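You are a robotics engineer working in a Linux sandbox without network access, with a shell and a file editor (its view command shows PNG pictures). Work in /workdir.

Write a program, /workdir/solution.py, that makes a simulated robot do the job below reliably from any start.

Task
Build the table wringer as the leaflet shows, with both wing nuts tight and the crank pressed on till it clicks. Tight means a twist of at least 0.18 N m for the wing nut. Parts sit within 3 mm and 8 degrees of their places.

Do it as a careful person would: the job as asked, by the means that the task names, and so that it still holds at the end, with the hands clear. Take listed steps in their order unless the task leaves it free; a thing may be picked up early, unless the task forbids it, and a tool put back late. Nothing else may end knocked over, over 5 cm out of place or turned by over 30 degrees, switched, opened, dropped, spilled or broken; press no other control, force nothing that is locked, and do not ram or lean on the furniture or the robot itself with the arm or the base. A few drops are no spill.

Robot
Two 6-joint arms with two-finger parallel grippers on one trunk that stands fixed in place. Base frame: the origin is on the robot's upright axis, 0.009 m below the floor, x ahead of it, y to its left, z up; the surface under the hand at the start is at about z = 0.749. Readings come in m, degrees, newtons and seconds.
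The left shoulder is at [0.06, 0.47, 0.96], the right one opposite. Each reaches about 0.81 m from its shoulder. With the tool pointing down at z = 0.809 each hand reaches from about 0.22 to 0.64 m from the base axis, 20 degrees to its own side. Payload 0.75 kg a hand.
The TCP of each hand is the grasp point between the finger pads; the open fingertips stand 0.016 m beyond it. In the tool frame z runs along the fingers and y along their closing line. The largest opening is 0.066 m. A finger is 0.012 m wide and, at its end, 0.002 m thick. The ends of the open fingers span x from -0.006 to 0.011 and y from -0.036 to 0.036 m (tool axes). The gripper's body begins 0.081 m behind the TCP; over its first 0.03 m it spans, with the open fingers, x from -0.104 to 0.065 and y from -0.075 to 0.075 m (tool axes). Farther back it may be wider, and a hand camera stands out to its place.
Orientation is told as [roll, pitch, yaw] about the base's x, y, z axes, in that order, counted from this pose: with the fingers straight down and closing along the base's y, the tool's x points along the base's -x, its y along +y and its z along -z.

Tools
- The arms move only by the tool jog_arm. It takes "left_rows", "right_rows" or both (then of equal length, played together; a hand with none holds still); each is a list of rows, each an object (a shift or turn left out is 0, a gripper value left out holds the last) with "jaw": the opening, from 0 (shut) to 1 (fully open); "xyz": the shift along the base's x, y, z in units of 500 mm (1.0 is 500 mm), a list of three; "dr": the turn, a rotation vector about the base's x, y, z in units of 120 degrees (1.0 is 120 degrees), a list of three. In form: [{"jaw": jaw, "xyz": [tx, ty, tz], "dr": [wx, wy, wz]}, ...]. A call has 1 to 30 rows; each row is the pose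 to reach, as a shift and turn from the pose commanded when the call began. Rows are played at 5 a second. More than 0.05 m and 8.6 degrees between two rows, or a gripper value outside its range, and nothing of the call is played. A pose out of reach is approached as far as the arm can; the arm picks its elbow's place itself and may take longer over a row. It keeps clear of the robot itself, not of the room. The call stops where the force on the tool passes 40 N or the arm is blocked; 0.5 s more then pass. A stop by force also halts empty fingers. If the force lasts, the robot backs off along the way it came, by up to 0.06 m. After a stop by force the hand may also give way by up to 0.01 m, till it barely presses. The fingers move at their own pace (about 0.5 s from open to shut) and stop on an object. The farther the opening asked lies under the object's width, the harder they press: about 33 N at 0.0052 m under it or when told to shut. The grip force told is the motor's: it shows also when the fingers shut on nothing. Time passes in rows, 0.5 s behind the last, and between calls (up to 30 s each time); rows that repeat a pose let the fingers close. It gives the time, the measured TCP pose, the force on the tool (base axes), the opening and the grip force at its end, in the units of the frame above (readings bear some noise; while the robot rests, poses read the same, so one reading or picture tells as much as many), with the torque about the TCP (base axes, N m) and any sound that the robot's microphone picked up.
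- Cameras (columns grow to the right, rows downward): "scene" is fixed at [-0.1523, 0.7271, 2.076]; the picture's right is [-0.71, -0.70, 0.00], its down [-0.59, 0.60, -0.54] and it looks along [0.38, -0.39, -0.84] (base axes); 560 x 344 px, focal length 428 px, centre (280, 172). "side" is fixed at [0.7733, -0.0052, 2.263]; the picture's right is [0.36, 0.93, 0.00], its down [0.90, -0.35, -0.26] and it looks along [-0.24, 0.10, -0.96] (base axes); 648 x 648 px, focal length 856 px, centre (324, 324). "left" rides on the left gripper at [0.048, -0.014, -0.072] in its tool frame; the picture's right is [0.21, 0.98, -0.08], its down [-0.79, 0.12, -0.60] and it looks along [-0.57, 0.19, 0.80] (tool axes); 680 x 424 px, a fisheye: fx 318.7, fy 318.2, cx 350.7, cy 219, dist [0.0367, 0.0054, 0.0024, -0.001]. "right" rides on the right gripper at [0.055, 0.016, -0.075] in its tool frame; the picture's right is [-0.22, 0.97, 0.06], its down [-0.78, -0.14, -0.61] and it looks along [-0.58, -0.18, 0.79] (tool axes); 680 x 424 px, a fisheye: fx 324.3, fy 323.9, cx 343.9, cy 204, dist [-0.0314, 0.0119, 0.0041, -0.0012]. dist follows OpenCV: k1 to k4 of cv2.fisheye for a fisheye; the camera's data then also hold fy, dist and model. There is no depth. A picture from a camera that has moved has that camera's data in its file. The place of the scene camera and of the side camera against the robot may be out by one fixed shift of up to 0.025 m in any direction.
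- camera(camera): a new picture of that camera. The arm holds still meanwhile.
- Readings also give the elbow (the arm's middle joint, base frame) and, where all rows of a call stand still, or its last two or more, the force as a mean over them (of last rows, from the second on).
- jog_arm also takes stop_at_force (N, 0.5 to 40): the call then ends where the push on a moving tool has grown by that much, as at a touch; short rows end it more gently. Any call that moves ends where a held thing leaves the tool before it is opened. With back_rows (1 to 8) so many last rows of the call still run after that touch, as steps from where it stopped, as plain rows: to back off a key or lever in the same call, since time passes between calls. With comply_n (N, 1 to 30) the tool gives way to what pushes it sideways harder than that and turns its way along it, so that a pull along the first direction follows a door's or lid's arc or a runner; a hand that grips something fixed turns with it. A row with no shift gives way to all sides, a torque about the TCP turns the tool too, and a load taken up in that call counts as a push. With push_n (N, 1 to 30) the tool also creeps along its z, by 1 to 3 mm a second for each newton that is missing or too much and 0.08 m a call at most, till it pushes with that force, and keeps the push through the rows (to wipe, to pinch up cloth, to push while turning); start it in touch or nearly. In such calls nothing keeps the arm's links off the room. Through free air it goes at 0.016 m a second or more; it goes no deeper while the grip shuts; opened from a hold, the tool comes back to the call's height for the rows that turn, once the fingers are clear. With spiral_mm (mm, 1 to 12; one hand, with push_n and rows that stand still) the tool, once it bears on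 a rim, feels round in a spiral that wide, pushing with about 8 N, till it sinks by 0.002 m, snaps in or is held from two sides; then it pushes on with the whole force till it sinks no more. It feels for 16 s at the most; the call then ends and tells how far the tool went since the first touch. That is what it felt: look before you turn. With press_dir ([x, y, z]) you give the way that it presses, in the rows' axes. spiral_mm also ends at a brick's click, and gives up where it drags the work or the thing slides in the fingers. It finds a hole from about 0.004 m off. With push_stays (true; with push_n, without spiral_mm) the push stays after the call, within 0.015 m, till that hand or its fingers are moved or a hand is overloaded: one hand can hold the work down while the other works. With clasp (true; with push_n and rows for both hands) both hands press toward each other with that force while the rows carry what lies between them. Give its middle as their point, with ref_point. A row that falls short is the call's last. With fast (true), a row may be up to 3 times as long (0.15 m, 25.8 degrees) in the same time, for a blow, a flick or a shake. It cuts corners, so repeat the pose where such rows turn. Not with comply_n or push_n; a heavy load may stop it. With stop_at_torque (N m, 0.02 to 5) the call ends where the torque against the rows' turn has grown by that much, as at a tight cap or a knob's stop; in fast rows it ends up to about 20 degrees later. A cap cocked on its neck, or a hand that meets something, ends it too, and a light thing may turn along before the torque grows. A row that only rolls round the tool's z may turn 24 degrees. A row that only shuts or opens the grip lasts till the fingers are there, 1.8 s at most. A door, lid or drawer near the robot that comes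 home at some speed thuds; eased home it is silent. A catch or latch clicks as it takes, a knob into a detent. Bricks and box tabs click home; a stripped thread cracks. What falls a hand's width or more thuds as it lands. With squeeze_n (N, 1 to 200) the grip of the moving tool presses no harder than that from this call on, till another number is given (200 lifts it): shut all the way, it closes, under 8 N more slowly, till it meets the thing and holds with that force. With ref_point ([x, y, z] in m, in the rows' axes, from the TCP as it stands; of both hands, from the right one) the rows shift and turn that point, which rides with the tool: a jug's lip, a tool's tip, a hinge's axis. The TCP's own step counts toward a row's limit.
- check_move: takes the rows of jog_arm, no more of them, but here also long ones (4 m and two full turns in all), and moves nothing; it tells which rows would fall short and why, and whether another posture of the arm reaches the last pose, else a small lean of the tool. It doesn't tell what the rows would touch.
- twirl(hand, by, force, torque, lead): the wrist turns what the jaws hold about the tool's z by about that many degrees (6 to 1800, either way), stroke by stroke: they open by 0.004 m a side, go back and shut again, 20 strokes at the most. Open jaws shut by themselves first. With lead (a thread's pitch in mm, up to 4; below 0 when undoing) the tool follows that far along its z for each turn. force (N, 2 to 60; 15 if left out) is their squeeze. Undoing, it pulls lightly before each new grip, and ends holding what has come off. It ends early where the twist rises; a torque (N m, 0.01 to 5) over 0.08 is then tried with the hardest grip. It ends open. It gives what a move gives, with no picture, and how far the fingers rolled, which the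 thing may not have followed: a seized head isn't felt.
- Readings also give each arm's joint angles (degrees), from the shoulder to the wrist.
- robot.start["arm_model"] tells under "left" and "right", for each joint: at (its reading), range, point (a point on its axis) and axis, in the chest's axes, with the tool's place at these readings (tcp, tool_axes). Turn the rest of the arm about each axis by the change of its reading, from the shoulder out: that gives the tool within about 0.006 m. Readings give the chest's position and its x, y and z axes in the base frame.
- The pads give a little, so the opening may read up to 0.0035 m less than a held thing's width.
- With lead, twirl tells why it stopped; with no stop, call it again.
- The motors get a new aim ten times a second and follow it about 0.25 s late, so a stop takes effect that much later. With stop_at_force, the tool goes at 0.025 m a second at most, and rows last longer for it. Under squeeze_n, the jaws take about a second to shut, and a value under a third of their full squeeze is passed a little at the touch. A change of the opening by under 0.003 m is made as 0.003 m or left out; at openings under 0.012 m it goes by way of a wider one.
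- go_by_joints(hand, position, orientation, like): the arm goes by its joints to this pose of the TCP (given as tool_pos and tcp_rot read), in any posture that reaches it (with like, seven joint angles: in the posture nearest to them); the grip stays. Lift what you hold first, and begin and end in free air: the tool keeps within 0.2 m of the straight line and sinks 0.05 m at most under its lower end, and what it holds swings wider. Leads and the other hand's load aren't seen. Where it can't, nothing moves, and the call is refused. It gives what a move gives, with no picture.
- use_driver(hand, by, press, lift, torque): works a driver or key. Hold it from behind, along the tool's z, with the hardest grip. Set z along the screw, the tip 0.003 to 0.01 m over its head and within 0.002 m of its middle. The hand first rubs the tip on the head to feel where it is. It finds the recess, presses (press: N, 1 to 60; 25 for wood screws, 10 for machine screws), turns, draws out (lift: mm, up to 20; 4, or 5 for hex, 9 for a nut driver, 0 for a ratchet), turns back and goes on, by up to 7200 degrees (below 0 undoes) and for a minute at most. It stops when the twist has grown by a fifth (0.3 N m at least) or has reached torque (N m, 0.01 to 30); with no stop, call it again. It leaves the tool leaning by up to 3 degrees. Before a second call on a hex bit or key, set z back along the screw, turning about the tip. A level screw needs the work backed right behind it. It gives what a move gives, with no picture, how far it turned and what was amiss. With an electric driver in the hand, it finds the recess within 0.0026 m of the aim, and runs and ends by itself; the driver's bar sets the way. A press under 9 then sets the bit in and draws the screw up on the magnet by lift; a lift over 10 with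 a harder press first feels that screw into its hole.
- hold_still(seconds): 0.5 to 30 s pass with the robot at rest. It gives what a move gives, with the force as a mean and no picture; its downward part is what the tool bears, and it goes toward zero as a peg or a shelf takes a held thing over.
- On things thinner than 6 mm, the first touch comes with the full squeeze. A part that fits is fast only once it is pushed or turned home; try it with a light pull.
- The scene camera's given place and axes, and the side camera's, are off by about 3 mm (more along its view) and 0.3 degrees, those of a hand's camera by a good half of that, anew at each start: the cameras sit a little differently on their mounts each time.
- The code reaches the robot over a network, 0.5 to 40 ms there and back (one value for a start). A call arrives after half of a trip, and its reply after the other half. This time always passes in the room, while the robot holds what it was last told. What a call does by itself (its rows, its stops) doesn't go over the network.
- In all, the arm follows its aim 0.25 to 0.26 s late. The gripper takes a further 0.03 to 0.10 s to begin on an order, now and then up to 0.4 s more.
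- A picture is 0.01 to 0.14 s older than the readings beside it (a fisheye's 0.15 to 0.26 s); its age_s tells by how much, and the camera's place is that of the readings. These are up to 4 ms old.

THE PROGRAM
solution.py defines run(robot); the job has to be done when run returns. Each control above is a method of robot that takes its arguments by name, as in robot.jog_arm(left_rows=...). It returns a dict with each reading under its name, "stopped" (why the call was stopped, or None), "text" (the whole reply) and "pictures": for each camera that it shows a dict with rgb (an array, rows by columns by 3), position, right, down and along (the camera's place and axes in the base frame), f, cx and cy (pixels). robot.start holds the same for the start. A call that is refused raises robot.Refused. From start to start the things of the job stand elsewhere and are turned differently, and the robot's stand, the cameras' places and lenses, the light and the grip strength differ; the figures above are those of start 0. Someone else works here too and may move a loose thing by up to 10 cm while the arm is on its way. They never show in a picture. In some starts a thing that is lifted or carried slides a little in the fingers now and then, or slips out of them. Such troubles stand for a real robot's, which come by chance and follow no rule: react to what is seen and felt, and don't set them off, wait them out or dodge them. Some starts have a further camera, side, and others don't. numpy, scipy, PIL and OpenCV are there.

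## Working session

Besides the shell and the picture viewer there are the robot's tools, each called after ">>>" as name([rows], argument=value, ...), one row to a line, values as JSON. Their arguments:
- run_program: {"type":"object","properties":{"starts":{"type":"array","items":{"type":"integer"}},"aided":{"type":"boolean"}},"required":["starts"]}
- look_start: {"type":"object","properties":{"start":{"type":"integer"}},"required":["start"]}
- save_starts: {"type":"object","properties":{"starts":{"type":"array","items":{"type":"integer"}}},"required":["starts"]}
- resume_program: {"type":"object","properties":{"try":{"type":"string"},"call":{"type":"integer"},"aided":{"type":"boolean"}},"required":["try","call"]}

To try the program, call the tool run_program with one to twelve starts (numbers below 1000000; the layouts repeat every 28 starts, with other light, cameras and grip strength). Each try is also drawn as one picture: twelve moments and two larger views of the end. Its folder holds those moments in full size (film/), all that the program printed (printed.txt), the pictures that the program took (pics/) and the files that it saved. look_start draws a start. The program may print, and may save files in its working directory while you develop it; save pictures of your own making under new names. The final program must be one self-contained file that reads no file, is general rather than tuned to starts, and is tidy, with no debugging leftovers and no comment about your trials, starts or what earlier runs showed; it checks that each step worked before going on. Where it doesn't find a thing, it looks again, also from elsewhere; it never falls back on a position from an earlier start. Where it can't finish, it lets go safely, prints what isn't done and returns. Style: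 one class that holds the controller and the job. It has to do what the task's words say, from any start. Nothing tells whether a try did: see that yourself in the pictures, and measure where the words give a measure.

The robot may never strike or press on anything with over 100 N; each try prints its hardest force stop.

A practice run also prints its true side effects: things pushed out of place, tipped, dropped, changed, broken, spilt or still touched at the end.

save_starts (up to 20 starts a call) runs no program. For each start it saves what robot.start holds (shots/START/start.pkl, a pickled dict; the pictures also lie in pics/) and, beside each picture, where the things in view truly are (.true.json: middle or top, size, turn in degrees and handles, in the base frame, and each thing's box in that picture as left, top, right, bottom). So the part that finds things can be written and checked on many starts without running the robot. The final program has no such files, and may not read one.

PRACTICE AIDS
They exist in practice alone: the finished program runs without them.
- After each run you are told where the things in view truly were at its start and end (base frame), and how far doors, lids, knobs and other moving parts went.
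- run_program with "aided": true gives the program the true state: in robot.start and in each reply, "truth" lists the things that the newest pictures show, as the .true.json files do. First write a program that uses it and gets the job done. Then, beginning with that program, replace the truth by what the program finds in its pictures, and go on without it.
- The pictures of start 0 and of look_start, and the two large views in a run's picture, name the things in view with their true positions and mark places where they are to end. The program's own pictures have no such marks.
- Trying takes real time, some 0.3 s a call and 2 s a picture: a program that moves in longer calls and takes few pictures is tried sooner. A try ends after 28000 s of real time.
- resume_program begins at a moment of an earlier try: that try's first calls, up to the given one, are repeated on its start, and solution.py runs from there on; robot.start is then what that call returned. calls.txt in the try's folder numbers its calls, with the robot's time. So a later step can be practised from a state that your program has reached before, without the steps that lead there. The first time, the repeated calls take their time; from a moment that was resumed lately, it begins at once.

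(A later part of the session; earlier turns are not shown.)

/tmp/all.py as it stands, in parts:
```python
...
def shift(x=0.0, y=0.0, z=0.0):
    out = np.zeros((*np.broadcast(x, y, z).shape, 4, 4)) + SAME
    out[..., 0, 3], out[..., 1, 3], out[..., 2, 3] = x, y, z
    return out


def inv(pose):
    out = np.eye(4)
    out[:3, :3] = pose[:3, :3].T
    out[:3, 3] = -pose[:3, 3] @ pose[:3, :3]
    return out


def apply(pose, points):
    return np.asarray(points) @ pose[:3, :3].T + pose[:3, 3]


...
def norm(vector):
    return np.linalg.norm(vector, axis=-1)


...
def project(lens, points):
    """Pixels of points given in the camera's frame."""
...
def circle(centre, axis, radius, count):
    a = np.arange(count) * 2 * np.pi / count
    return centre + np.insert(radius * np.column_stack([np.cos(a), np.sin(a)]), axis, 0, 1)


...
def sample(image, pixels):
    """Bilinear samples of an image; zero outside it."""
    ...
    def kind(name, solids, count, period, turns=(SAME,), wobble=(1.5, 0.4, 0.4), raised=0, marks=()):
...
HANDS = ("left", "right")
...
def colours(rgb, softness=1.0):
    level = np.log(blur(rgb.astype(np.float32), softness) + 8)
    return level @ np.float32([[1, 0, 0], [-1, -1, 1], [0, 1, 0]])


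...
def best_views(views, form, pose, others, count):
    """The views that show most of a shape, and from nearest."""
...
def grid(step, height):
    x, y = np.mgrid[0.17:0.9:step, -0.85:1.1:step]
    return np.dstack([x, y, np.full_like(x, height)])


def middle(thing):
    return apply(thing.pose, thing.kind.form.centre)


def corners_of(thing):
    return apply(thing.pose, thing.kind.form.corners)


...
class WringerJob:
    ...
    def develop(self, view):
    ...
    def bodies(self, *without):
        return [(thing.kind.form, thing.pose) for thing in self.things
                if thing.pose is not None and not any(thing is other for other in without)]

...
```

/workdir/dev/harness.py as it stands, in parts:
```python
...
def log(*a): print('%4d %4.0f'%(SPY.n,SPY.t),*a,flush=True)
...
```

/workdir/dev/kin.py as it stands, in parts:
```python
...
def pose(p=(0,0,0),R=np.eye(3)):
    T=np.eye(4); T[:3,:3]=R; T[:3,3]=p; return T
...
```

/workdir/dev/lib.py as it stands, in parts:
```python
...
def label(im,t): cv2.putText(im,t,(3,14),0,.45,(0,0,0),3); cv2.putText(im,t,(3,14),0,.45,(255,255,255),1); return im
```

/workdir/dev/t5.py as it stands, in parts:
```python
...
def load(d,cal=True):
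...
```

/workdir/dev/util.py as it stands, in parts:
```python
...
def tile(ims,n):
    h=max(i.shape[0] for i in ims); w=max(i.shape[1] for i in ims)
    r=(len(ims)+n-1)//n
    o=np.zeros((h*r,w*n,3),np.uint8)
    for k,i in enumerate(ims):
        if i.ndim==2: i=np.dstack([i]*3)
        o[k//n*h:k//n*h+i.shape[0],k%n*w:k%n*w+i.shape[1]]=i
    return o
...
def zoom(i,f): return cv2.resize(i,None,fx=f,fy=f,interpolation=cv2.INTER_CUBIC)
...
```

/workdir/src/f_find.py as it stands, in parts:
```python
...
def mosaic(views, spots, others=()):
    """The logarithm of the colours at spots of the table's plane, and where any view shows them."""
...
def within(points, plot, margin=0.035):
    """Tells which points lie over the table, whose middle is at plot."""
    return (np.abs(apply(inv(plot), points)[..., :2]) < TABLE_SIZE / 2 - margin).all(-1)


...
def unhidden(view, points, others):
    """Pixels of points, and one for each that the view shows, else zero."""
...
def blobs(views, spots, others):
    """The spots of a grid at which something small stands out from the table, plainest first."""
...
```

>>> run_program(starts=[28,29,30,31,32,33,34,35,36,37,38,39], aided=true)

```text
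start 28: the program ran to its end; ended at 30 s after 30 calls; force stops 0; side effects: none; picture: runs/016_start28/film.png
truly, at the start (base frame, m): green wringer frame middle [0.581, 0.189, 0.851], turned 168.0 degrees; white drip pan middle [0.541, 0.429, 0.758], turned 36.0 degrees; wooden bearing block middle [0.248, -0.233, 0.759], turned 80.0 degrees; wooden bearing block middle [0.466, -0.202, 0.759], turned 179.0 degrees; brass pressure block middle [0.308, -0.094, 0.772], turned -63.0 degrees; brass pressure block middle [0.36, -0.154, 0.772], turned 34.0 degrees; red rubber buffer middle [0.314, 0.35, 0.758], turned 101.0 degrees; red rubber buffer middle [0.427, -0.075, 0.758], turned 125.0 degrees; cream drive roller middle [0.346, 0.115, 0.775], turned -11.0 degrees; grey top roller middle [0.275, 0.13, 0.775], turned 178.0 degrees; green top bar middle [0.425, 0.601, 0.756], turned 13.0 degrees; wing nut middle [0.33, -0.216, 0.756], turned -71.0 degrees; wing nut middle [0.413, 0.302, 0.756], turned 124.0 degrees; green wringer crank middle [0.591, -0.187, 0.762], turned -12.0 degrees; wooden roller rest middle [0.312, 0.128, 0.763], turned -92.0 degrees
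truly, at the end (base frame, m): green wringer frame middle [0.581, 0.189, 0.851], turned 168.0 degrees; white drip pan middle [0.541, 0.429, 0.758], turned 36.0 degrees; wooden bearing block middle [0.248, -0.233, 0.759], turned 80.0 degrees; wooden bearing block middle [0.466, -0.202, 0.759], turned 179.0 degrees; brass pressure block middle [0.308, -0.094, 0.772], turned -63.0 degrees; brass pressure block middle [0.36, -0.154, 0.772], turned 34.0 degrees; red rubber buffer middle [0.314, 0.35, 0.758], turned 101.0 degrees; red rubber buffer middle [0.427, -0.075, 0.758], turned 125.0 degrees; cream drive roller middle [0.346, 0.115, 0.775], turned -11.0 degrees; grey top roller middle [0.275, 0.13, 0.775], turned 178.0 degrees; green top bar middle [0.425, 0.601, 0.756], turned 13.0 degrees; wing nut middle [0.33, -0.216, 0.756], turned -71.0 degrees; wing nut middle [0.413, 0.302, 0.756], turned 124.0 degrees; green wringer crank middle [0.591, -0.187, 0.762], turned -12.0 degrees

start 29: the program ran to its end; ended at 31 s after 30 calls; force stops 0; side effects: none; picture: runs/016_start29/film.png
truly, at the start (base frame, m): green wringer frame middle [0.621, 0.173, 0.849], turned 155.0 degrees; white drip pan middle [0.483, 0.386, 0.753], turned -11.0 degrees; wooden bearing block middle [0.334, -0.34, 0.754], turned -3.0 degrees; wooden bearing block middle [0.676, 0.407, 0.754], turned 45.0 degrees; brass pressure block middle [0.549, -0.062, 0.767], turned 63.0 degrees; brass pressure block middle [0.357, -0.109, 0.767], turned 26.0 degrees; red rubber buffer middle [0.482, -0.33, 0.754], turned 1.0 degrees; red rubber buffer middle [0.335, -0.292, 0.754], turned 37.0 degrees; cream drive roller middle [0.4, 0.098, 0.767], turned -30.0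 degrees; grey top roller middle [0.326, 0.128, 0.77], turned 174.0 degrees; green top bar middle [0.645, 0.535, 0.751], turned 3.0 degrees; wing nut middle [0.508, 0.633, 0.751], turned -102.0 degrees; wing nut middle [0.512, -0.136, 0.751], turned 160.0 degrees; green wringer crank middle [0.49, -0.215, 0.757], turned -12.0 degrees; wooden roller rest middle [0.364, 0.124, 0.758], turned -96.0 degrees
truly, at the end (base frame, m): green wringer frame middle [0.621, 0.173, 0.849], turned 155.0 degrees; white drip pan middle [0.483, 0.386, 0.753], turned -11.0 degrees; wooden bearing block middle [0.334, -0.34, 0.754], turned -3.0 degrees; wooden bearing block middle [0.676, 0.407, 0.754], turned 45.0 degrees; brass pressure block middle [0.549, -0.062, 0.767], turned 63.0 degrees; brass pressure block middle [0.357, -0.109, 0.767], turned 26.0 degrees; red rubber buffer middle [0.482, -0.33, 0.754], turned 1.0 degrees; red rubber buffer middle [0.335, -0.292, 0.754], turned 37.0 degrees; cream drive roller middle [0.4, 0.098, 0.767], turned -30.0 degrees; grey top roller middle [0.326, 0.128, 0.77], turned 174.0 degrees; green top bar middle [0.645, 0.535, 0.751], turned 3.0 degrees; wing nut middle [0.508, 0.633, 0.751], turned -102.0 degrees; wing nut middle [0.512, -0.136, 0.751], turned 160.0 degrees; green wringer crank middle [0.49, -0.215, 0.757], turned -12.0 degrees

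start 30: the program ran to its end; ended at 31 s after 30 calls; force stops 0; side effects: none; picture: runs/016_start30/film.png
truly, at the start (base frame, m): green wringer frame middle [0.457, -0.109, 0.829], turned -76.0 degrees; white drip pan middle [0.577, 0.219, 0.74], turned 19.0 degrees; wooden bearing block middle [0.412, 0.203, 0.741], turned 35.0 degrees; wooden bearing block middle [0.418, -0.541, 0.741], turned 124.0 degrees; brass pressure block middle [0.27, -0.29, 0.753], turned 78.0 degrees; brass pressure block middle [0.28, -0.431, 0.753], turned -32.0 degrees; red rubber buffer middle [0.221, -0.329, 0.741], turned 53.0 degrees; red rubber buffer middle [0.262, -0.345, 0.741], turned 42.0 degrees; cream drive roller middle [0.309, -0.088, 0.756], turned -1.0 degrees; grey top roller middle [0.242, -0.076, 0.756], turned 179.0 degrees; green top bar middle [0.433, 0.426, 0.738], turned 8.0 degrees; wing nut middle [0.196, -0.398, 0.739], turned 93.0 degrees; wing nut middle [0.329, 0.353, 0.739], turned -30.0 degrees; green wringer crank middle [0.44, -0.409, 0.744], turned 16.0 degrees; wooden roller rest middle [0.277, -0.076, 0.745], turned -91.0 degrees; wringer leaflet middle [0.712, -0.369, 0.871], turned -90.0 degrees
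truly, at the end (base frame, m): green wringer frame middle [0.457, -0.109, 0.829], turned -76.0 degrees; white drip pan middle [0.577, 0.219, 0.74], turned 19.0 degrees; wooden bearing block middle [0.412, 0.203, 0.741], turned 35.0 degrees; wooden bearing block middle [0.418, -0.541, 0.741], turned 124.0 degrees; brass pressure block middle [0.27, -0.29, 0.753], turned 78.0 degrees; brass pressure block middle [0.28, -0.431, 0.753], turned -32.0 degrees; red rubber buffer middle [0.221, -0.329, 0.741], turned 53.0 degrees; red rubber buffer middle [0.262, -0.345, 0.741], turned 42.0 degrees; cream drive roller middle [0.309, -0.088, 0.756], turned -1.0 degrees; grey top roller middle [0.242, -0.076, 0.756], turned 179.0 degrees; green top bar middle [0.433, 0.426, 0.738], turned 8.0 degrees; wing nut middle [0.196, -0.398, 0.739], turned 93.0 degrees; wing nut middle [0.329, 0.353, 0.739], turned -30.0 degrees; green wringer crank middle [0.44, -0.409, 0.744], turned 16.0 degrees

start 31: the program ran to its end; ended at 32 s after 30 calls; force stops 0; side effects: none; picture: runs/016_start31/film.png
truly, at the start (base frame, m): green wringer frame middle [0.597, 0.199, 0.856], turned -176.0 degrees; white drip pan middle [0.471, 0.496, 0.755], turned -5.0 degrees; wooden bearing block middle [0.538, -0.102, 0.756], turned 109.0 degrees; wooden bearing block middle [0.282, 0.401, 0.756], turned 38.0 degrees; brass pressure block middle [0.568, -0.025, 0.77], turned -171.0 degrees; brass pressure block middle [0.433, 0.052, 0.77], turned -112.0 degrees; red rubber buffer middle [0.332, -0.26, 0.756], turned 152.0 degrees; red rubber buffer middle [0.504, 0.019, 0.756], turned -168.0 degrees; cream drive roller middle [0.328, 0.163, 0.773], turned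 -178.0 degrees; grey top roller middle [0.26, 0.179, 0.773], turned -2.0 degrees; green top bar middle [0.489, 0.691, 0.753], turned 173.0 degrees; wing nut middle [0.209, 0.553, 0.753], turned 139.0 degrees; wing nut middle [0.4, -0.257, 0.753], turned 48.0 degrees; green wringer crank middle [0.377, -0.129, 0.759], turned -25.0 degrees; wooden roller rest middle [0.287, 0.175, 0.76], turned -88.0 degrees; wringer leaflet middle [0.734, -0.199, 0.876], turned -89.0 degrees
truly, at the end (base frame, m): green wringer frame middle [0.597, 0.199, 0.856], turned -176.0 degrees; white drip pan middle [0.471, 0.496, 0.755], turned -5.0 degrees; wooden bearing block middle [0.538, -0.102, 0.756], turned 109.0 degrees; wooden bearing block middle [0.282, 0.401, 0.756], turned 38.0 degrees; brass pressure block middle [0.568, -0.025, 0.77], turned -171.0 degrees; brass pressure block middle [0.433, 0.052, 0.77], turned -112.0 degrees; red rubber buffer middle [0.332, -0.26, 0.756], turned 152.0 degrees; red rubber buffer middle [0.504, 0.019, 0.756], turned -168.0 degrees; cream drive roller middle [0.328, 0.163, 0.773], turned -178.0 degrees; grey top roller middle [0.26, 0.179, 0.773], turned -2.0 degrees; green top bar middle [0.489, 0.691, 0.753], turned 173.0 degrees; wing nut middle [0.209, 0.553, 0.753], turned 139.0 degrees; wing nut middle [0.4, -0.257, 0.753], turned 48.0 degrees; green wringer crank middle [0.377, -0.129, 0.759], turned -25.0 degrees

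start 32: the program ran to its end; ended at 31 s after 30 calls; force stops 0; side effects: none; picture: runs/016_start32/film.png
truly, at the start (base frame, m): green wringer frame middle [0.671, 0.38, 0.838], turned 38.0 degrees; white drip pan middle [0.517, 0.603, 0.74], turned 7.0 degrees; wooden bearing block middle [0.285, 0.605, 0.741], turned -100.0 degrees; wooden bearing block middle [0.224, -0.041, 0.741], turned -157.0 degrees; brass pressure block middle [0.303, 0.091, 0.755], turned -118.0 degrees; brass pressure block middle [0.345, -0.087, 0.755], turned -84.0 degrees; red rubber buffer middle [0.56, -0.172, 0.741], turned -136.0 degrees; red rubber buffer middle [0.57, 0.145, 0.741], turned 105.0 degrees; cream drive roller middle [0.397, 0.303, 0.758], turned -7.0 degrees; grey top roller middle [0.325, 0.324, 0.758], turned 173.0 degrees; green top bar middle [0.415, 0.741, 0.738], turned 7.0 degrees; wing nut middle [0.514, 0.82, 0.739], turned -131.0 degrees; wing nut middle [0.549, 0.063, 0.739], turned -14.0 degrees; green wringer crank middle [0.424, -0.024, 0.744], turned 4.0 degrees; wooden roller rest middle [0.363, 0.32, 0.746], turned -97.0 degrees; wringer leaflet middle [0.748, -0.042, 0.857], turned -101.0 degrees
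truly, at the end (base frame, m): green wringer frame middle [0.671, 0.38, 0.838], turned 38.0 degrees; white drip pan middle [0.517, 0.603, 0.74], turned 7.0 degrees; wooden bearing block middle [0.285, 0.605, 0.741], turned -100.0 degrees; wooden bearing block middle [0.224, -0.041, 0.741], turned -157.0 degrees; brass pressure block middle [0.303, 0.091, 0.755], turned -118.0 degrees; brass pressure block middle [0.345, -0.087, 0.755], turned -84.0 degrees; red rubber buffer middle [0.56, -0.172, 0.741], turned -136.0 degrees; red rubber buffer middle [0.57, 0.145, 0.741], turned 105.0 degrees; cream drive roller middle [0.397, 0.303, 0.758], turned -7.0 degrees; grey top roller middle [0.325, 0.324, 0.758], turned 173.0 degrees; green top bar middle [0.415, 0.741, 0.738], turned 7.0 degrees; wing nut middle [0.514, 0.82, 0.739], turned -131.0 degrees; wing nut middle [0.549, 0.063, 0.739], turned -14.0 degrees; green wringer crank middle [0.424, -0.024, 0.744], turned 4.0 degrees; wooden roller rest middle [0.363, 0.32, 0.746], turned -97.0 degrees; pink conditioner flask middle [0.451, -0.716, 0.802], turned -94.0 degrees

start 33: the program ran to its end; ended at 31 s after 30 calls; force stops 0; side effects: none; picture: runs/016_start33/film.png
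truly, at the start (base frame, m): green wringer frame middle [0.535, 0.222, 0.844], turned -68.0 degrees; white drip pan middle [0.33, 0.407, 0.756], turned -55.0 degrees; wooden bearing block middle [0.564, -0.049, 0.757], turned -104.0 degrees; wooden bearing block middle [0.29, -0.293, 0.757], turned 32.0 degrees; brass pressure block middle [0.389, -0.166, 0.769], turned 34.0 degrees; brass pressure block middle [0.4, 0.099, 0.769], turned -149.0 degrees; red rubber buffer middle [0.4, 0.013, 0.757], turned 76.0 degrees; red rubber buffer middle [0.504, -0.054, 0.757], turned 81.0 degrees; cream drive roller middle [0.342, 0.102, 0.772], turned -1.0 degrees; grey top roller middle [0.275, 0.115, 0.772], turned 179.0 degrees; green top bar middle [0.576, 0.475, 0.754], turned -157.0 degrees; wing nut middle [0.214, 0.372, 0.754], turned -25.0 degrees; wing nut middle [0.432, 0.166, 0.754], turned 162.0 degrees; green wringer crank middle [0.469, -0.209, 0.76], turned 6.0 degrees; wooden roller rest middle [0.31, 0.114, 0.761], turned -91.0 degrees; wringer leaflet middle [0.75, -0.201, 0.889], turned -86.0 degrees
truly, at the end (base frame, m): green wringer frame middle [0.535, 0.222, 0.844], turned -68.0 degrees; white drip pan middle [0.33, 0.407, 0.756], turned -55.0 degrees; wooden bearing block middle [0.564, -0.049, 0.757], turned -104.0 degrees; wooden bearing block middle [0.29, -0.293, 0.757], turned 32.0 degrees; brass pressure block middle [0.389, -0.166, 0.769], turned 34.0 degrees; brass pressure block middle [0.4, 0.099, 0.769], turned -149.0 degrees; red rubber buffer middle [0.4, 0.013, 0.757], turned 76.0 degrees; red rubber buffer middle [0.504, -0.054, 0.757], turned 81.0 degrees; cream drive roller middle [0.342, 0.102, 0.772], turned -1.0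 degrees; grey top roller middle [0.275, 0.115, 0.772], turned 179.0 degrees; green top bar middle [0.576, 0.475, 0.754], turned -157.0 degrees; wing nut middle [0.214, 0.372, 0.754], turned -25.0 degrees; wing nut middle [0.432, 0.166, 0.754], turned 162.0 degrees; green wringer crank middle [0.469, -0.209, 0.76], turned 6.0 degrees

start 34: the program ran to its end; ended at 31 s after 30 calls; force stops 0; side effects: none; picture: runs/016_start34/film.png
truly, at the start (base frame, m): green wringer frame middle [0.471, 0.085, 0.854], turned -102.0 degrees; white drip pan middle [0.445, 0.329, 0.756], turned -1.0 degrees; wooden bearing block middle [0.549, -0.183, 0.757], turned -94.0 degrees; wooden bearing block middle [0.411, -0.159, 0.757], turned -117.0 degrees; brass pressure block middle [0.31, -0.291, 0.771], turned -155.0 degrees; brass pressure block middle [0.627, 0.029, 0.771], turned -151.0 degrees; red rubber buffer middle [0.403, -0.331, 0.757], turned 166.0 degrees; red rubber buffer middle [0.264, -0.184, 0.757], turned 101.0 degrees; cream drive roller middle [0.331, 0.034, 0.774], turned 178.0 degrees; grey top roller middle [0.257, 0.05, 0.774], turned -2.0 degrees; green top bar middle [0.385, 0.549, 0.754], turned 17.0 degrees; wing nut middle [0.593, 0.422, 0.754], turned -98.0 degrees; wing nut middle [0.345, 0.245, 0.754], turned -76.0 degrees; green wringer crank middle [0.505, -0.299, 0.76], turned 22.0 degrees; wooden roller rest middle [0.293, 0.048, 0.761], turned -92.0 degrees; wringer leaflet middle [0.717, -0.248, 0.886], turned -91.0 degrees
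truly, at the end (base frame, m): green wringer frame middle [0.471, 0.085, 0.854], turned -102.0 degrees; white drip pan middle [0.445, 0.329, 0.756], turned -1.0 degrees; wooden bearing block middle [0.549, -0.183, 0.757], turned -94.0 degrees; wooden bearing block middle [0.411, -0.159, 0.757], turned -117.0 degrees; brass pressure block middle [0.31, -0.291, 0.771], turned -155.0 degrees; brass pressure block middle [0.627, 0.029, 0.771], turned -151.0 degrees; red rubber buffer middle [0.403, -0.331, 0.757], turned 166.0 degrees; red rubber buffer middle [0.264, -0.184, 0.757], turned 101.0 degrees; cream drive roller middle [0.331, 0.034, 0.774], turned 178.0 degrees; grey top roller middle [0.257, 0.05, 0.774], turned -2.0 degrees; green top bar middle [0.385, 0.549, 0.754], turned 17.0 degrees; wing nut middle [0.593, 0.422, 0.754], turned -98.0 degrees; wing nut middle [0.345, 0.245, 0.754], turned -76.0 degrees; green wringer crank middle [0.505, -0.299, 0.76], turned 22.0 degrees

start 35: the program ran to its end; ended at 31 s after 30 calls; force stops 0; side effects: none; picture: runs/016_start35/film.png
truly, at the start (base frame, m): green wringer frame middle [0.493, 0.04, 0.829], turned 76.0 degrees; white drip pan middle [0.461, 0.312, 0.741], turned -5.0 degrees; wooden bearing block middle [0.554, -0.193, 0.742], turned -88.0 degrees; wooden bearing block middle [0.613, -0.34, 0.742], turned 148.0 degrees; brass pressure block middle [0.623, 0.118, 0.754], turned 114.0 degrees; brass pressure block middle [0.471, -0.398, 0.754], turned 109.0 degrees; red rubber buffer middle [0.29, -0.162, 0.742], turned -115.0 degrees; red rubber buffer middle [0.332, -0.279, 0.742], turned -126.0 degrees; cream drive roller middle [0.354, 0.014, 0.757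], turned -4.0 degrees; grey top roller middle [0.288, 0.03, 0.757], turned 176.0 degrees; green top bar middle [0.535, 0.562, 0.739], turned 96.0 degrees; wing nut middle [0.283, 0.271, 0.739], turned -143.0 degrees; wing nut middle [0.387, 0.212, 0.739], turned -38.0 degrees; green wringer crank middle [0.458, -0.238, 0.745], turned -18.0 degrees; wooden roller rest middle [0.323, 0.028, 0.746], turned -94.0 degrees
truly, at the end (base frame, m): green wringer frame middle [0.493, 0.04, 0.829], turned 76.0 degrees; white drip pan middle [0.461, 0.312, 0.741], turned -5.0 degrees; wooden bearing block middle [0.554, -0.193, 0.742], turned -88.0 degrees; wooden bearing block middle [0.613, -0.34, 0.742], turned 148.0 degrees; brass pressure block middle [0.623, 0.118, 0.754], turned 114.0 degrees; brass pressure block middle [0.471, -0.398, 0.754], turned 109.0 degrees; red rubber buffer middle [0.29, -0.162, 0.742], turned -115.0 degrees; red rubber buffer middle [0.332, -0.279, 0.742], turned -126.0 degrees; cream drive roller middle [0.354, 0.014, 0.757], turned -4.0 degrees; grey top roller middle [0.288, 0.03, 0.757], turned 176.0 degrees; green top bar middle [0.535, 0.562, 0.739], turned 96.0 degrees; wing nut middle [0.283, 0.271, 0.739], turned -143.0 degrees; wing nut middle [0.387, 0.212, 0.739], turned -38.0 degrees; green wringer crank middle [0.458, -0.238, 0.745], turned -18.0 degrees

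start 36: the program ran to its end; ended at 31 s after 30 calls; force stops 0; side effects: none; picture: runs/016_start36/film.png
truly, at the start (base frame, m): green wringer frame middle [0.529, 0.019, 0.831], turned -109.0 degrees; white drip pan middle [0.601, 0.274, 0.743], turned -171.0 degrees; wooden bearing block middle [0.442, -0.245, 0.744], turned 176.0 degrees; wooden bearing block middle [0.518, -0.2, 0.744], turned -168.0 degrees; brass pressure block middle [0.621, -0.364, 0.756], turned -176.0 degrees; brass pressure block middle [0.594, -0.183, 0.756], turned -150.0 degrees; red rubber buffer middle [0.548, -0.52, 0.743], turned 0.0 degrees; red rubber buffer middle [0.401, 0.162, 0.743], turned -94.0 degrees; cream drive roller middle [0.311, -0.1, 0.758], turned 3.0 degrees; grey top roller middle [0.38, -0.108, 0.758], turned 3.0 degrees; green top bar middle [0.604, 0.515, 0.741], turned -2.0 degrees; wing nut middle [0.663, -0.211, 0.741], turned 108.0 degrees; wing nut middle [0.416, 0.282, 0.741], turned -139.0 degrees; green wringer crank middle [0.457, -0.374, 0.746], turned 18.0 degrees; wooden roller rest middle [0.346, -0.099, 0.747], turned -87.0 degrees
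truly, at the end (base frame, m): green wringer frame middle [0.529, 0.019, 0.831], turned -109.0 degrees; white drip pan middle [0.601, 0.274, 0.743], turned -171.0 degrees; wooden bearing block middle [0.442, -0.245, 0.744], turned 176.0 degrees; wooden bearing block middle [0.518, -0.2, 0.744], turned -168.0 degrees; brass pressure block middle [0.621, -0.364, 0.756], turned -176.0 degrees; brass pressure block middle [0.594, -0.183, 0.756], turned -150.0 degrees; red rubber buffer middle [0.548, -0.52, 0.743], turned 0.0 degrees; red rubber buffer middle [0.401, 0.162, 0.743], turned -94.0 degrees; cream drive roller middle [0.311, -0.1, 0.758], turned 3.0 degrees; grey top roller middle [0.38, -0.108, 0.758], turned 3.0 degrees; green top bar middle [0.604, 0.515, 0.741], turned -2.0 degrees; wing nut middle [0.663, -0.211, 0.741], turned 108.0 degrees; wing nut middle [0.416, 0.282, 0.741], turned -139.0 degrees; green wringer crank middle [0.457, -0.374, 0.746], turned 18.0 degrees

start 37: the program ran to its end; ended at 70 s after 38 calls; force stops 0; side effects: none; picture: runs/016_start37/film.png
truly, at the start (base frame, m): green wringer frame middle [0.53, -0.019, 0.858], turned -72.0 degrees; white drip pan middle [0.511, 0.291, 0.758], turned 62.0 degrees; wooden bearing block middle [0.292, -0.316, 0.759], turned 88.0 degrees; wooden bearing block middle [0.339, 0.52, 0.759], turned -94.0 degrees; brass pressure block middle [0.322, -0.403, 0.773], turned -134.0 degrees; brass pressure block middle [0.626, -0.267, 0.773], turned -107.0 degrees; red rubber buffer middle [0.231, 0.563, 0.758], turned -106.0 degrees; red rubber buffer middle [0.306, -0.167, 0.758], turned 141.0 degrees; cream drive roller middle [0.369, 0.101, 0.776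], turned 5.0 degrees; grey top roller middle [0.292, 0.108, 0.776], turned -175.0 degrees; green top bar middle [0.458, 0.445, 0.756], turned 15.0 degrees; wing nut middle [0.306, -0.109, 0.756], turned -177.0 degrees; wing nut middle [0.34, -0.202, 0.756], turned -73.0 degrees; green wringer crank middle [0.487, -0.282, 0.762], turned 11.0 degrees; wooden roller rest middle [0.331, 0.111, 0.763], turned -85.0 degrees
truly, at the end (base frame, m): green wringer frame middle [0.53, -0.019, 0.858], turned -72.0 degrees; white drip pan middle [0.511, 0.291, 0.758], turned 62.0 degrees; wooden bearing block middle [0.292, -0.316, 0.759], turned 88.0 degrees; wooden bearing block middle [0.339, 0.52, 0.759], turned -94.0 degrees; brass pressure block middle [0.322, -0.403, 0.773], turned -134.0 degrees; brass pressure block middle [0.626, -0.267, 0.773], turned -107.0 degrees; red rubber buffer middle [0.231, 0.563, 0.758], turned -106.0 degrees; red rubber buffer middle [0.306, -0.167, 0.758], turned 141.0 degrees; cream drive roller middle [0.369, 0.101, 0.776], turned 5.0 degrees; grey top roller middle [0.292, 0.108, 0.776], turned -175.0 degrees; green top bar middle [0.458, 0.445, 0.756], turned 15.0 degrees; wing nut middle [0.306, -0.109, 0.756], turned -177.0 degrees; wing nut middle [0.34, -0.202, 0.756], turned -73.0 degrees; green wringer crank middle [0.487, -0.282, 0.762], turned 11.0 degrees

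start 38: the program ran to its end; ended at 31 s after 30 calls; force stops 0; side effects: none; picture: runs/016_start38/film.png
truly, at the start (base frame, m): green wringer frame middle [0.577, -0.001, 0.845], turned 36.0 degrees; white drip pan middle [0.521, 0.204, 0.75], turned -179.0 degrees; wooden bearing block middle [0.346, -0.427, 0.751], turned -63.0 degrees; wooden bearing block middle [0.396, 0.27, 0.751], turned 146.0 degrees; brass pressure block middle [0.31, -0.304, 0.764], turned 104.0 degrees; brass pressure block middle [0.244, -0.319, 0.764], turned -160.0 degrees; red rubber buffer middle [0.417, -0.296, 0.75], turned 87.0 degrees; red rubber buffer middle [0.435, -0.225, 0.75], turned -26.0 degrees; cream drive roller middle [0.35, -0.08, 0.767], turned -16.0 degrees; grey top roller middle [0.284, -0.048, 0.767], turned -16.0 degrees; green top bar middle [0.512, 0.348, 0.748], turned -16.0 degrees; wing nut middle [0.328, 0.239, 0.748], turned 172.0 degrees; wing nut middle [0.593, -0.385, 0.748], turned 84.0 degrees; green wringer crank middle [0.472, -0.362, 0.754], turned -21.0 degrees; wooden roller rest middle [0.32, -0.059, 0.755], turned -106.0 degrees
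truly, at the end (base frame, m): green wringer frame middle [0.577, -0.001, 0.845], turned 36.0 degrees; white drip pan middle [0.521, 0.204, 0.75], turned -179.0 degrees; wooden bearing block middle [0.346, -0.427, 0.751], turned -63.0 degrees; wooden bearing block middle [0.396, 0.27, 0.751], turned 146.0 degrees; brass pressure block middle [0.31, -0.304, 0.764], turned 104.0 degrees; brass pressure block middle [0.244, -0.319, 0.764], turned -160.0 degrees; red rubber buffer middle [0.417, -0.296, 0.75], turned 87.0 degrees; red rubber buffer middle [0.435, -0.225, 0.75], turned -26.0 degrees; cream drive roller middle [0.35, -0.08, 0.767], turned -16.0 degrees; grey top roller middle [0.284, -0.048, 0.767], turned -16.0 degrees; green top bar middle [0.512, 0.348, 0.748], turned -16.0 degrees; wing nut middle [0.328, 0.239, 0.748], turned 172.0 degrees; wing nut middle [0.593, -0.385, 0.748], turned 84.0 degrees; green wringer crank middle [0.472, -0.362, 0.754], turned -21.0 degrees

start 39: the program ran to its end; ended at 31 s after 30 calls; force stops 0; side effects: none; picture: runs/016_start39/film.png
truly, at the start (base frame, m): green wringer frame middle [0.521, -0.028, 0.838], turned -92.0 degrees; white drip pan middle [0.443, 0.304, 0.741], turned 28.0 degrees; wooden bearing block middle [0.435, -0.294, 0.742], turned -169.0 degrees; wooden bearing block middle [0.34, -0.292, 0.742], turned -116.0 degrees; brass pressure block middle [0.525, -0.283, 0.756], turned 108.0 degrees; brass pressure block middle [0.332, -0.498, 0.756], turned -99.0 degrees; red rubber buffer middle [0.257, 0.345, 0.742], turned 19.0 degrees; red rubber buffer middle [0.594, -0.261, 0.742], turned -97.0 degrees; cream drive roller middle [0.36, 0.01, 0.759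], turned -9.0 degrees; grey top roller middle [0.296, 0.019, 0.759], turned 176.0 degrees; green top bar middle [0.44, 0.442, 0.739], turned -174.0 degrees; wing nut middle [0.49, -0.218, 0.739], turned -102.0 degrees; wing nut middle [0.251, 0.398, 0.739], turned 110.0 degrees; green wringer crank middle [0.504, -0.369, 0.745], turned -19.0 degrees; wooden roller rest middle [0.334, 0.016, 0.746], turned -94.0 degrees
truly, at the end (base frame, m): green wringer frame middle [0.521, -0.028, 0.838], turned -92.0 degrees; white drip pan middle [0.443, 0.304, 0.741], turned 28.0 degrees; wooden bearing block middle [0.435, -0.294, 0.742], turned -169.0 degrees; wooden bearing block middle [0.34, -0.292, 0.742], turned -116.0 degrees; brass pressure block middle [0.525, -0.283, 0.756], turned 108.0 degrees; brass pressure block middle [0.332, -0.498, 0.756], turned -99.0 degrees; red rubber buffer middle [0.257, 0.345, 0.742], turned 19.0 degrees; red rubber buffer middle [0.594, -0.261, 0.742], turned -97.0 degrees; cream drive roller middle [0.36, 0.01, 0.759], turned -9.0 degrees; grey top roller middle [0.296, 0.019, 0.759], turned 176.0 degrees; green top bar middle [0.44, 0.442, 0.739], turned -174.0 degrees; wing nut middle [0.49, -0.218, 0.739], turned -102.0 degrees; wing nut middle [0.251, 0.398, 0.739], turned 110.0 degrees; green wringer crank middle [0.504, -0.369, 0.745], turned -19.0 degrees
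```

```bash
cd /workdir; for d in runs/016_*; do echo -n "${d: -2} "; cat $d/out.txt | tr '\n' ' '; echo; done; tail -3 runs/016_start28/calls.txt | cut -c1-200; ls runs/016_start28 runs/016_start28/pics | head -30 | tr '\n' ' '
```

```text
28   30   30 dk -0.000 dz -3 yaw 1 lea83:5 bar146:6 gre125:6 pan119:3 cre85:9 res60:13 cra87:8 buf79:3 buf78:4 bra57:3 bra29:10 bea51:10 bea33:3 win44:3 win12:99 C C C cream hd -101   30   30 == checkpoint end cpu 37 
29   30   31 dk -0.002 dz -1 yaw -0 lea95:11 bar138:1 gre133:5 pan107:2 cre115:3 res69:1 cra85:6 buf77:7 buf52:8 bra69:4 bra56:7 bea42:1 bea30:8 win48:2 win44:3 C C cream hd -109   30   31 == checkpoint end cpu 33 
30   30   31 dk -0.004 dz 5 yaw 1 lea89:3 bar147:4 gre135:1 pan107:3 cre116:1 res68:8 cra86:1 buf10:564 buf:NONE bra50:2 bra41:4 bea46:2 bea20:448 win44:2 win10:432 C C cream hd -90   30   31 == checkpoint end cpu 28 
31   30   32 dk -0.004 dz -0 yaw -0 lea75:10 bar147:3 gre134:3 pan118:1 cre102:5 res78:3 cra92:3 buf70:1 buf60:3 bra53:1 bra33:5 bea52:4 bea44:3 win50:5 win46:2 C C cream hd -88   30   32 == checkpoint end cpu 33 
32   30   31 dk -0.005 dz 3 yaw 0 lea99:2 bar156:1 gre143:3 pan139:0 cre116:3 res57:15 cra99:1 buf74:1 buf72:3 bra59:2 bra48:5 bea28:11 bea15:413 win48:3 win42:2 C cream hd -97   30   31 == checkpoint end cpu 38 
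33   30   31 dk 0.000 dz -6 yaw 0 lea93:1 bar149:3 gre109:4 pan125:3 cre106:3 res67:3 cra89:4 buf78:2 buf77:3 bra69:4 bra40:0 bea43:3 bea34:4 win39:2 win18:3 C C C C C cream hd -91   30   31 == checkpoint end cpu 35 
34   30   31 dk -0.002 dz -1 yaw -0 lea88:24 bar158:3 gre115:2 pan118:4 cre109:4 res64:8 cra85:5 buf76:3 buf75:4 bra26:21 bra25:164 bea49:4 bea25:176 win39:1 win34:4 C C C C C C cream hd -93   30   31 == checkpoint end cpu 37 
35   30   31 dk -0.003 dz 0 yaw 0 lea84:5 bar154:1 gre136:2 pan116:3 cre122:1 res66:20 cra96:2 buf74:1 buf53:1 bra68:2 bra60:0 bea65:1 bea47:0 win45:1 win32:2 cream hd -94   30   31 == checkpoint end cpu 30 
36   30   31 dk -0.004 dz 1 yaw -1 lea98:4 bar151:2 gre133:1 pan114:3 cre122:1 res64:12 cra44:899 buf80:2 buf79:1 bra49:1 bra34:82 bea44:2 bea27:147 win41:2 win26:2 C cream hd -87   30   31 == checkpoint end cpu 29 
37   38   70 dk 0.001 dz -5 yaw 1 lea78:7 bar153:7 gre126:4 pan79:2 cre58:613 res38:272 cra79:3 buf75:11 buf65:3 bra60:5 bra48:4 bea43:14 bea30:4 win37:2 win34:4 C C cream hd 94   38   70 == checkpoint end cpu 32 
38   30   31 dk -0.005 dz 2 yaw 1 lea91:31 bar133:5 gre138:0 pan86:1 cre91:3 res75:3 cra97:2 buf75:2 buf71:1 bra61:2 bra49:3 bea37:2 bea36:2 win47:5 win46:2 C C C C cream hd -106   30   31 == checkpoint end cpu 32 
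39   30   31 dk -0.006 dz 4 yaw -0 lea92:6 bar150:3 gre107:2 pan101:1 cre132:1 res58:42 cra87:4 buf77:1 buf73:4 bra68:2 bra66:3 bea64:2 bea58:5 win51:1 win32:2 C C cream hd -99   30   31 == checkpoint end cpu 31 
28 28.4 s jog_arm
29 28.7 s camera
30 30.2 s jog_arm
runs/016_start28: calls.txt ck_end_30.pkl film film.png out.txt pics printed.txt solution.py views.pkl  runs/016_start28/pics: 000_left.json 000_left.png 000_right.json 000_right.png 000_scene.json 000_scene.png 000_side.json 000_side.png 002_left.json 002_left.png 004_left.json 004_left.png 007_left.json 007_left.png 009_left.json 009_left.png 011_left.json 011_left.png 
```

```bash
cd /workdir/dev && cat >> lib.py <<'E'
def loadrun(pat,ck='end'):
    d=sorted(glob.glob('/workdir/runs/'+pat))[-1]; J=WringerJob.__new__(WringerJob); J.__dict__.update(pickle.load(open(sorted(glob.glob(d+'/ck_%s*'%ck))[-1],'rb')))
    V,seen=pickle.load(open(d+'/views.pkl','rb')); J.dir=d
    for h in HANDS:
        import os,re
        F=sorted(glob.glob(d+'/pics/*%s*.png'%h),key=lambda f:[int(a) for a in re.findall(r'\d+',os.path.basename(f))]); W=[v for v in V if v.hand==h]
        for v,f in zip(W,F[len(F)-len(W):]): v.file=f
    return J,V,seen
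def dev(J,v):
    if v.rgb is None: v.rgb=np.ascontiguousarray(cv2.imread(v.file)[...,::-1])
    return J.develop(v)
def topview(J,S,st=.003):
    x,y=np.mgrid[.95:.12:-st,1.0:-.75:-st]; im=np.ascontiguousarray((np.exp(mosaic(S,np.dstack([x,y,0*x+J.table]))[0])-8).astype(np.uint8)[...,::-1]); px=lambda p:(round((1.0-p[1])/st),round((.95-p[0])/st))
    cv2.polylines(im,[np.array([px(apply(J.plot,[a*.35,b*.7,0])) for a,b in((1,1),(1,-1),(-1,-1),(-1,1))])],True,(0,0,255),1)
    for t in J.things:
        if t.pose is not None:
            cv2.polylines(im,[cv2.convexHull(np.array([px(p) for p in corners_of(t)]))],True,(255,0,255),1)
            if getattr(t.kind,'small',0): cv2.putText(im,t.kind.name[:2],px(middle(t)+[0,-.025,0]),0,.4,(255,0,0),1)
    return im
E
cat > t16.py <<'E'
from lib import *
ims=[]
for s in (28,30,32,34,36,37):
    J,V,_=loadrun('016_start%d'%s); ims.append(label(topview(J,[dev(J,v) for v in V[:14]],.0025),str(s)))
cv2.imwrite('a.png',tile(ims,2))
E
python t16.py
```

```text
(no output)
```

View /workdir/dev/a.png

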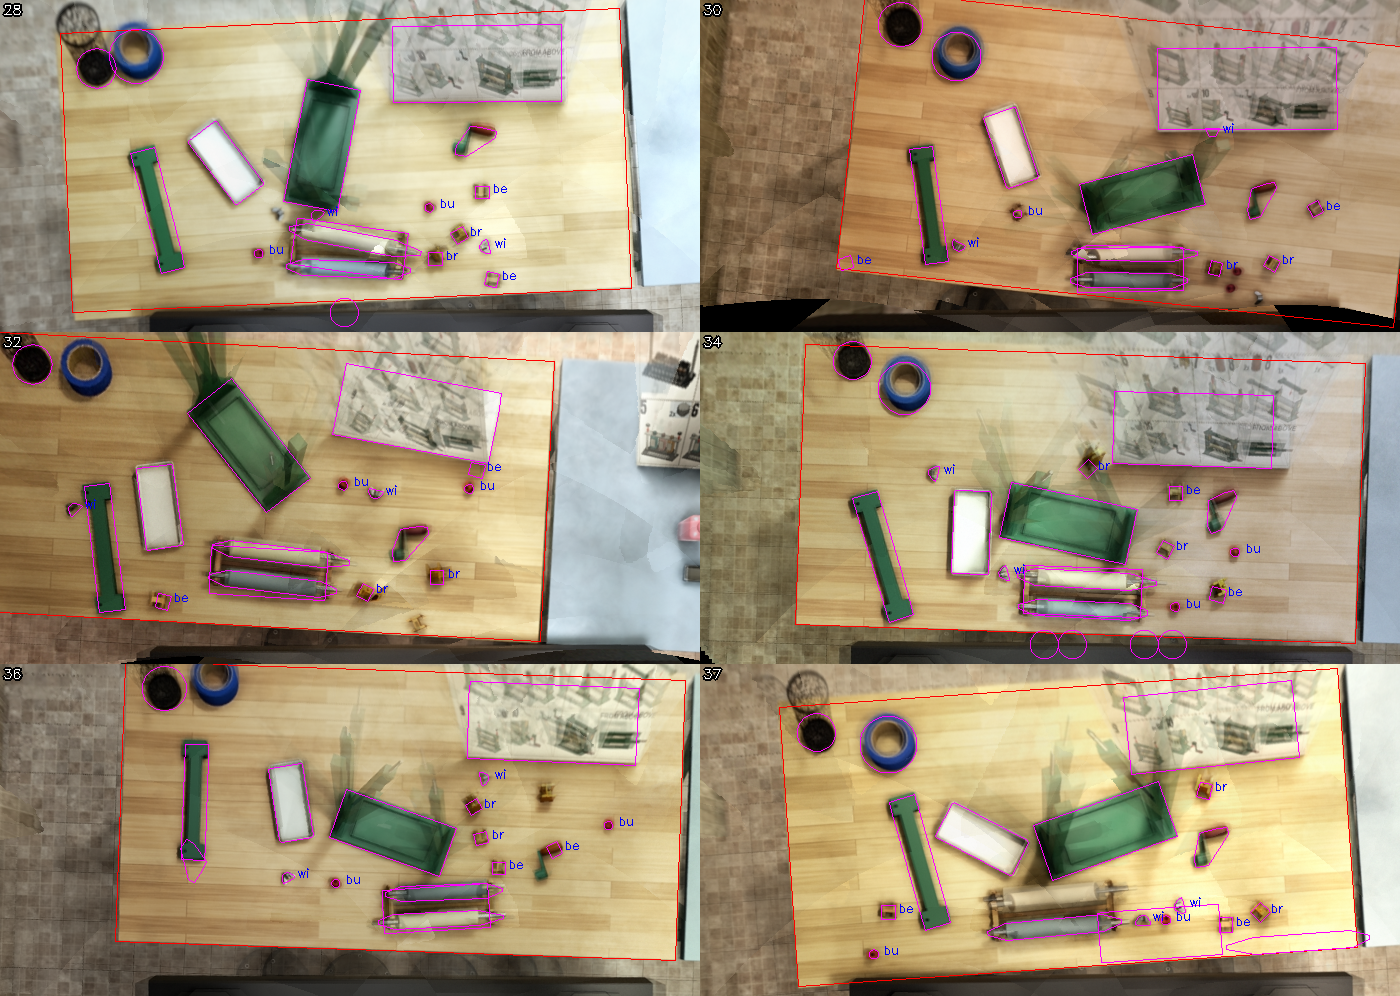

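```bash
cd /workdir/dev && cat >> lib.py <<'E'
PAL=np.float32([(0,0,0),(90,90,90),(0,200,0),(255,0,255),(20,70,130),(0,220,255),(0,0,255),(200,255,200),(255,120,0),(255,255,255),(60,0,0)])
def oddsim(v): return np.clip(v.odds/255.@PAL,0,255).astype(np.uint8)
E
cat > t16.py <<'E'
from lib import *
ims=[]
for s,p in ((28,(.413,.302)),(30,(.24,-.33)),(32,(.224,-.041)),(34,(.33,-.25)),(36,(.54,-.37)),(37,(.369,.1))):
    J,V,_=loadrun('016_start%d'%s); S=[dev(J,v) for v in V[:14]]; v=best_views(S,J.kinds['buffer'].form,shift(*p,J.table),J.bodies()[:2],1)[0]
    g=grid(.02,J.table); g=g[within(g,J.plot)]
    for h in HANDS:
        C=[]
        for w in S:
            if w.hand==h: u,ok=unhidden(w,g,J.bodies()[:2]); C.append(sample(colours(w.rgb),u)[(ok>0)&(norm(g-w.pose[:3,3])<.6)])
        print(s,h,J.arms[h].tint,np.median(np.vstack(C),0),np.percentile(np.vstack(C),80,0)-np.percentile(np.vstack(C),20,0))
    B=blobs(S,grid(.005,J.table),J.bodies()[:8]); B=B[within(B,J.plot,.005)]; d=norm(B[:,:2]-p); print(v.hand,len(B),d.argmin(),d.min())
    u=tuple(project(v.lens,apply(inv(v.pose),[*p,J.table])).tolist()); ims+=[zoom(cv2.getRectSubPix(np.ascontiguousarray(i),(180,150),u),2) for i in (v.rgb[...,::-1],oddsim(v))]
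cv2.imwrite('a.png',tile(ims,4))
E
python t16.py
```

```text
28 left [ 0.06 -0.25  5.27] [ 0.04 -0.22  5.29] [0.07 0.19 0.31]
28 right [ 0.05 -0.21  5.4 ] [ 0.04 -0.2   5.45] [0.04 0.12 0.19]
left 100 9 0.02505992817228324
30 left [ 0.2  -0.31  4.92] [ 0.23 -0.39  5.08] [0.12 0.16 0.37]
30 right [ 0.17 -0.25  5.04] [ 0.18 -0.27  5.01] [0.1  0.11 0.32]
right 101 25 0.031622776601683805
32 left [ 0.18 -0.41  4.91] [ 0.16 -0.39  4.97] [0.13 0.14 0.46]
32 right [ 0.1  -0.3   5.36] [ 0.1  -0.31  5.35] [0.08 0.13 0.27]
right 121 38 0.0014142135623731503
34 left [ 0.08 -0.3   5.13] [ 0.08 -0.3   5.24] [0.11 0.16 0.33]
34 right [ 0.1  -0.16  5.12] [ 0.09 -0.15  5.15] [0.09 0.14 0.34]
right 94 8 0.06020797289396142
36 left [ 0.1  -0.19  4.76] [ 0.14 -0.3   5.09] [0.12 0.14 0.36]
36 right [ 0.11 -0.35  5.21] [ 0.12 -0.35  5.2 ] [0.08 0.14 0.33]
right 114 69 0.055901699437494796
37 left [ 0.1  -0.25  5.05] [ 0.1  -0.35  5.27] [0.1  0.19 0.41]
37 right [ 0.12 -0.39  5.41] [ 0.1  -0.36  5.46] [0.12 0.15 0.26]
left 105 37 0.016000000000000014
```

View /workdir/dev/a.png

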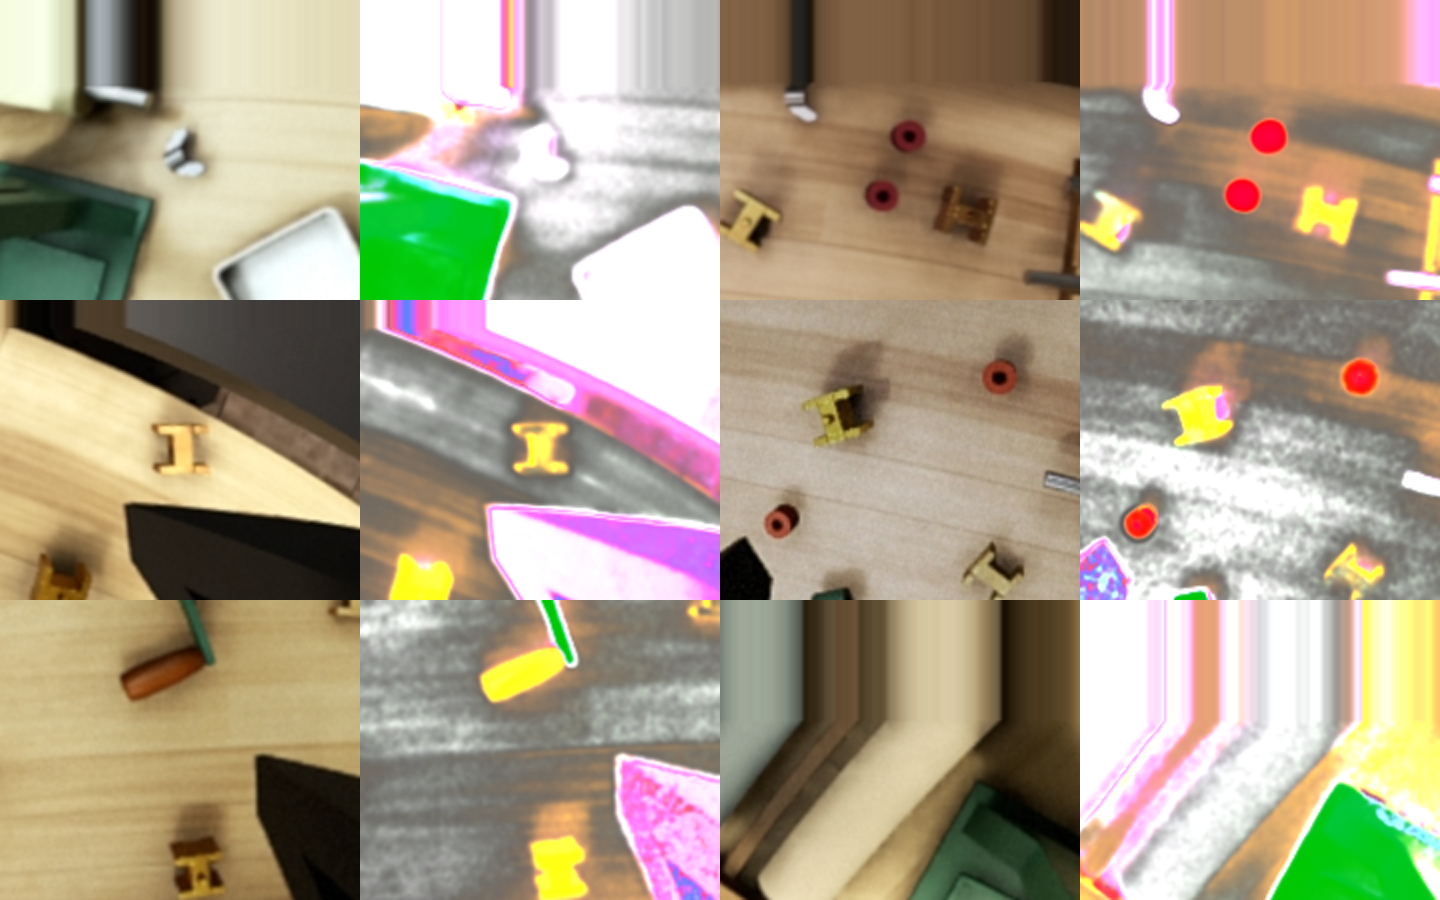

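```bash
cd /workdir/dev && cat > t16.py <<'E'
from lib import *
ims=[]
for s in (28,30,32,34):
    J,V,_=loadrun('016_start%d'%s); S=[dev(J,v) for v in V[:14]]; print(s,' '.join('%s%.0f'%(a.hand[0],m) for a,m in zip(J.sightings,J.misfit)),J.arms['right'].bias)
    spots=grid(.005,J.table); others=J.bodies()[:8]; contrast,weights=0,.03
    for view in S:
        pixels, shown = unhidden(view, spots + [0, 0, 0.004], others)
        nearness = np.minimum(0.4 / norm(spots - view.pose[:3, 3]), 1.3)
        weight, plan = cv2.erode(shown, np.ones((3, 3))) * nearness ** 4, sample(view.rgb, pixels)
        odd = norm(np.log((plan + 8.0) / (cv2.medianBlur(plan, 17) + 8.0)))
        contrast, weights = contrast + weight * np.minimum(odd, 0.45), weights + weight
    im=np.ascontiguousarray(zoom(np.dstack([np.uint8(contrast/weights*560)]*3),2)); B=blobs(S,spots,others); B=B[within(B,J.plot,.005)]
    for i,b in enumerate(B[:40]): cv2.circle(im,(int((b[1]+.85)*400),int((b[0]-.17)*400)),8,(0,0,255) if i<20 else (255,0,0),1)
    ims.append(im[::-1,::-1])
cv2.imwrite('a.png',tile(ims,2))
E
python t16.py
```

```text
28 l1 l1 l1 l1 l1 l1 r0 [-0.31  0.44  0.24 -0.38 -0.11  1.97 -0.1   0.05 -0.04  0.2  -0.31]
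30 l0 l1 l1 l1 r1 r1 r1 r1 [ 0.06  0.03 -0.72  0.8  -2.18  0.85 -0.06 -0.13  0.42  0.86  0.17]
32 l3 l1 l1 l1 l1 l1 r1 r0 [ 0.93 -0.15 -0.12 -1.87 -0.31 -1.02 -0.02 -0.12 -0.98 -0.22 -0.09]
34 l1 l1 l0 l1 l0 r1 r0 r1 r1 [-0.75  0.03  0.15  0.53  1.68  0.51  0.06  0.06  0.22 -1.02  0.66]
```

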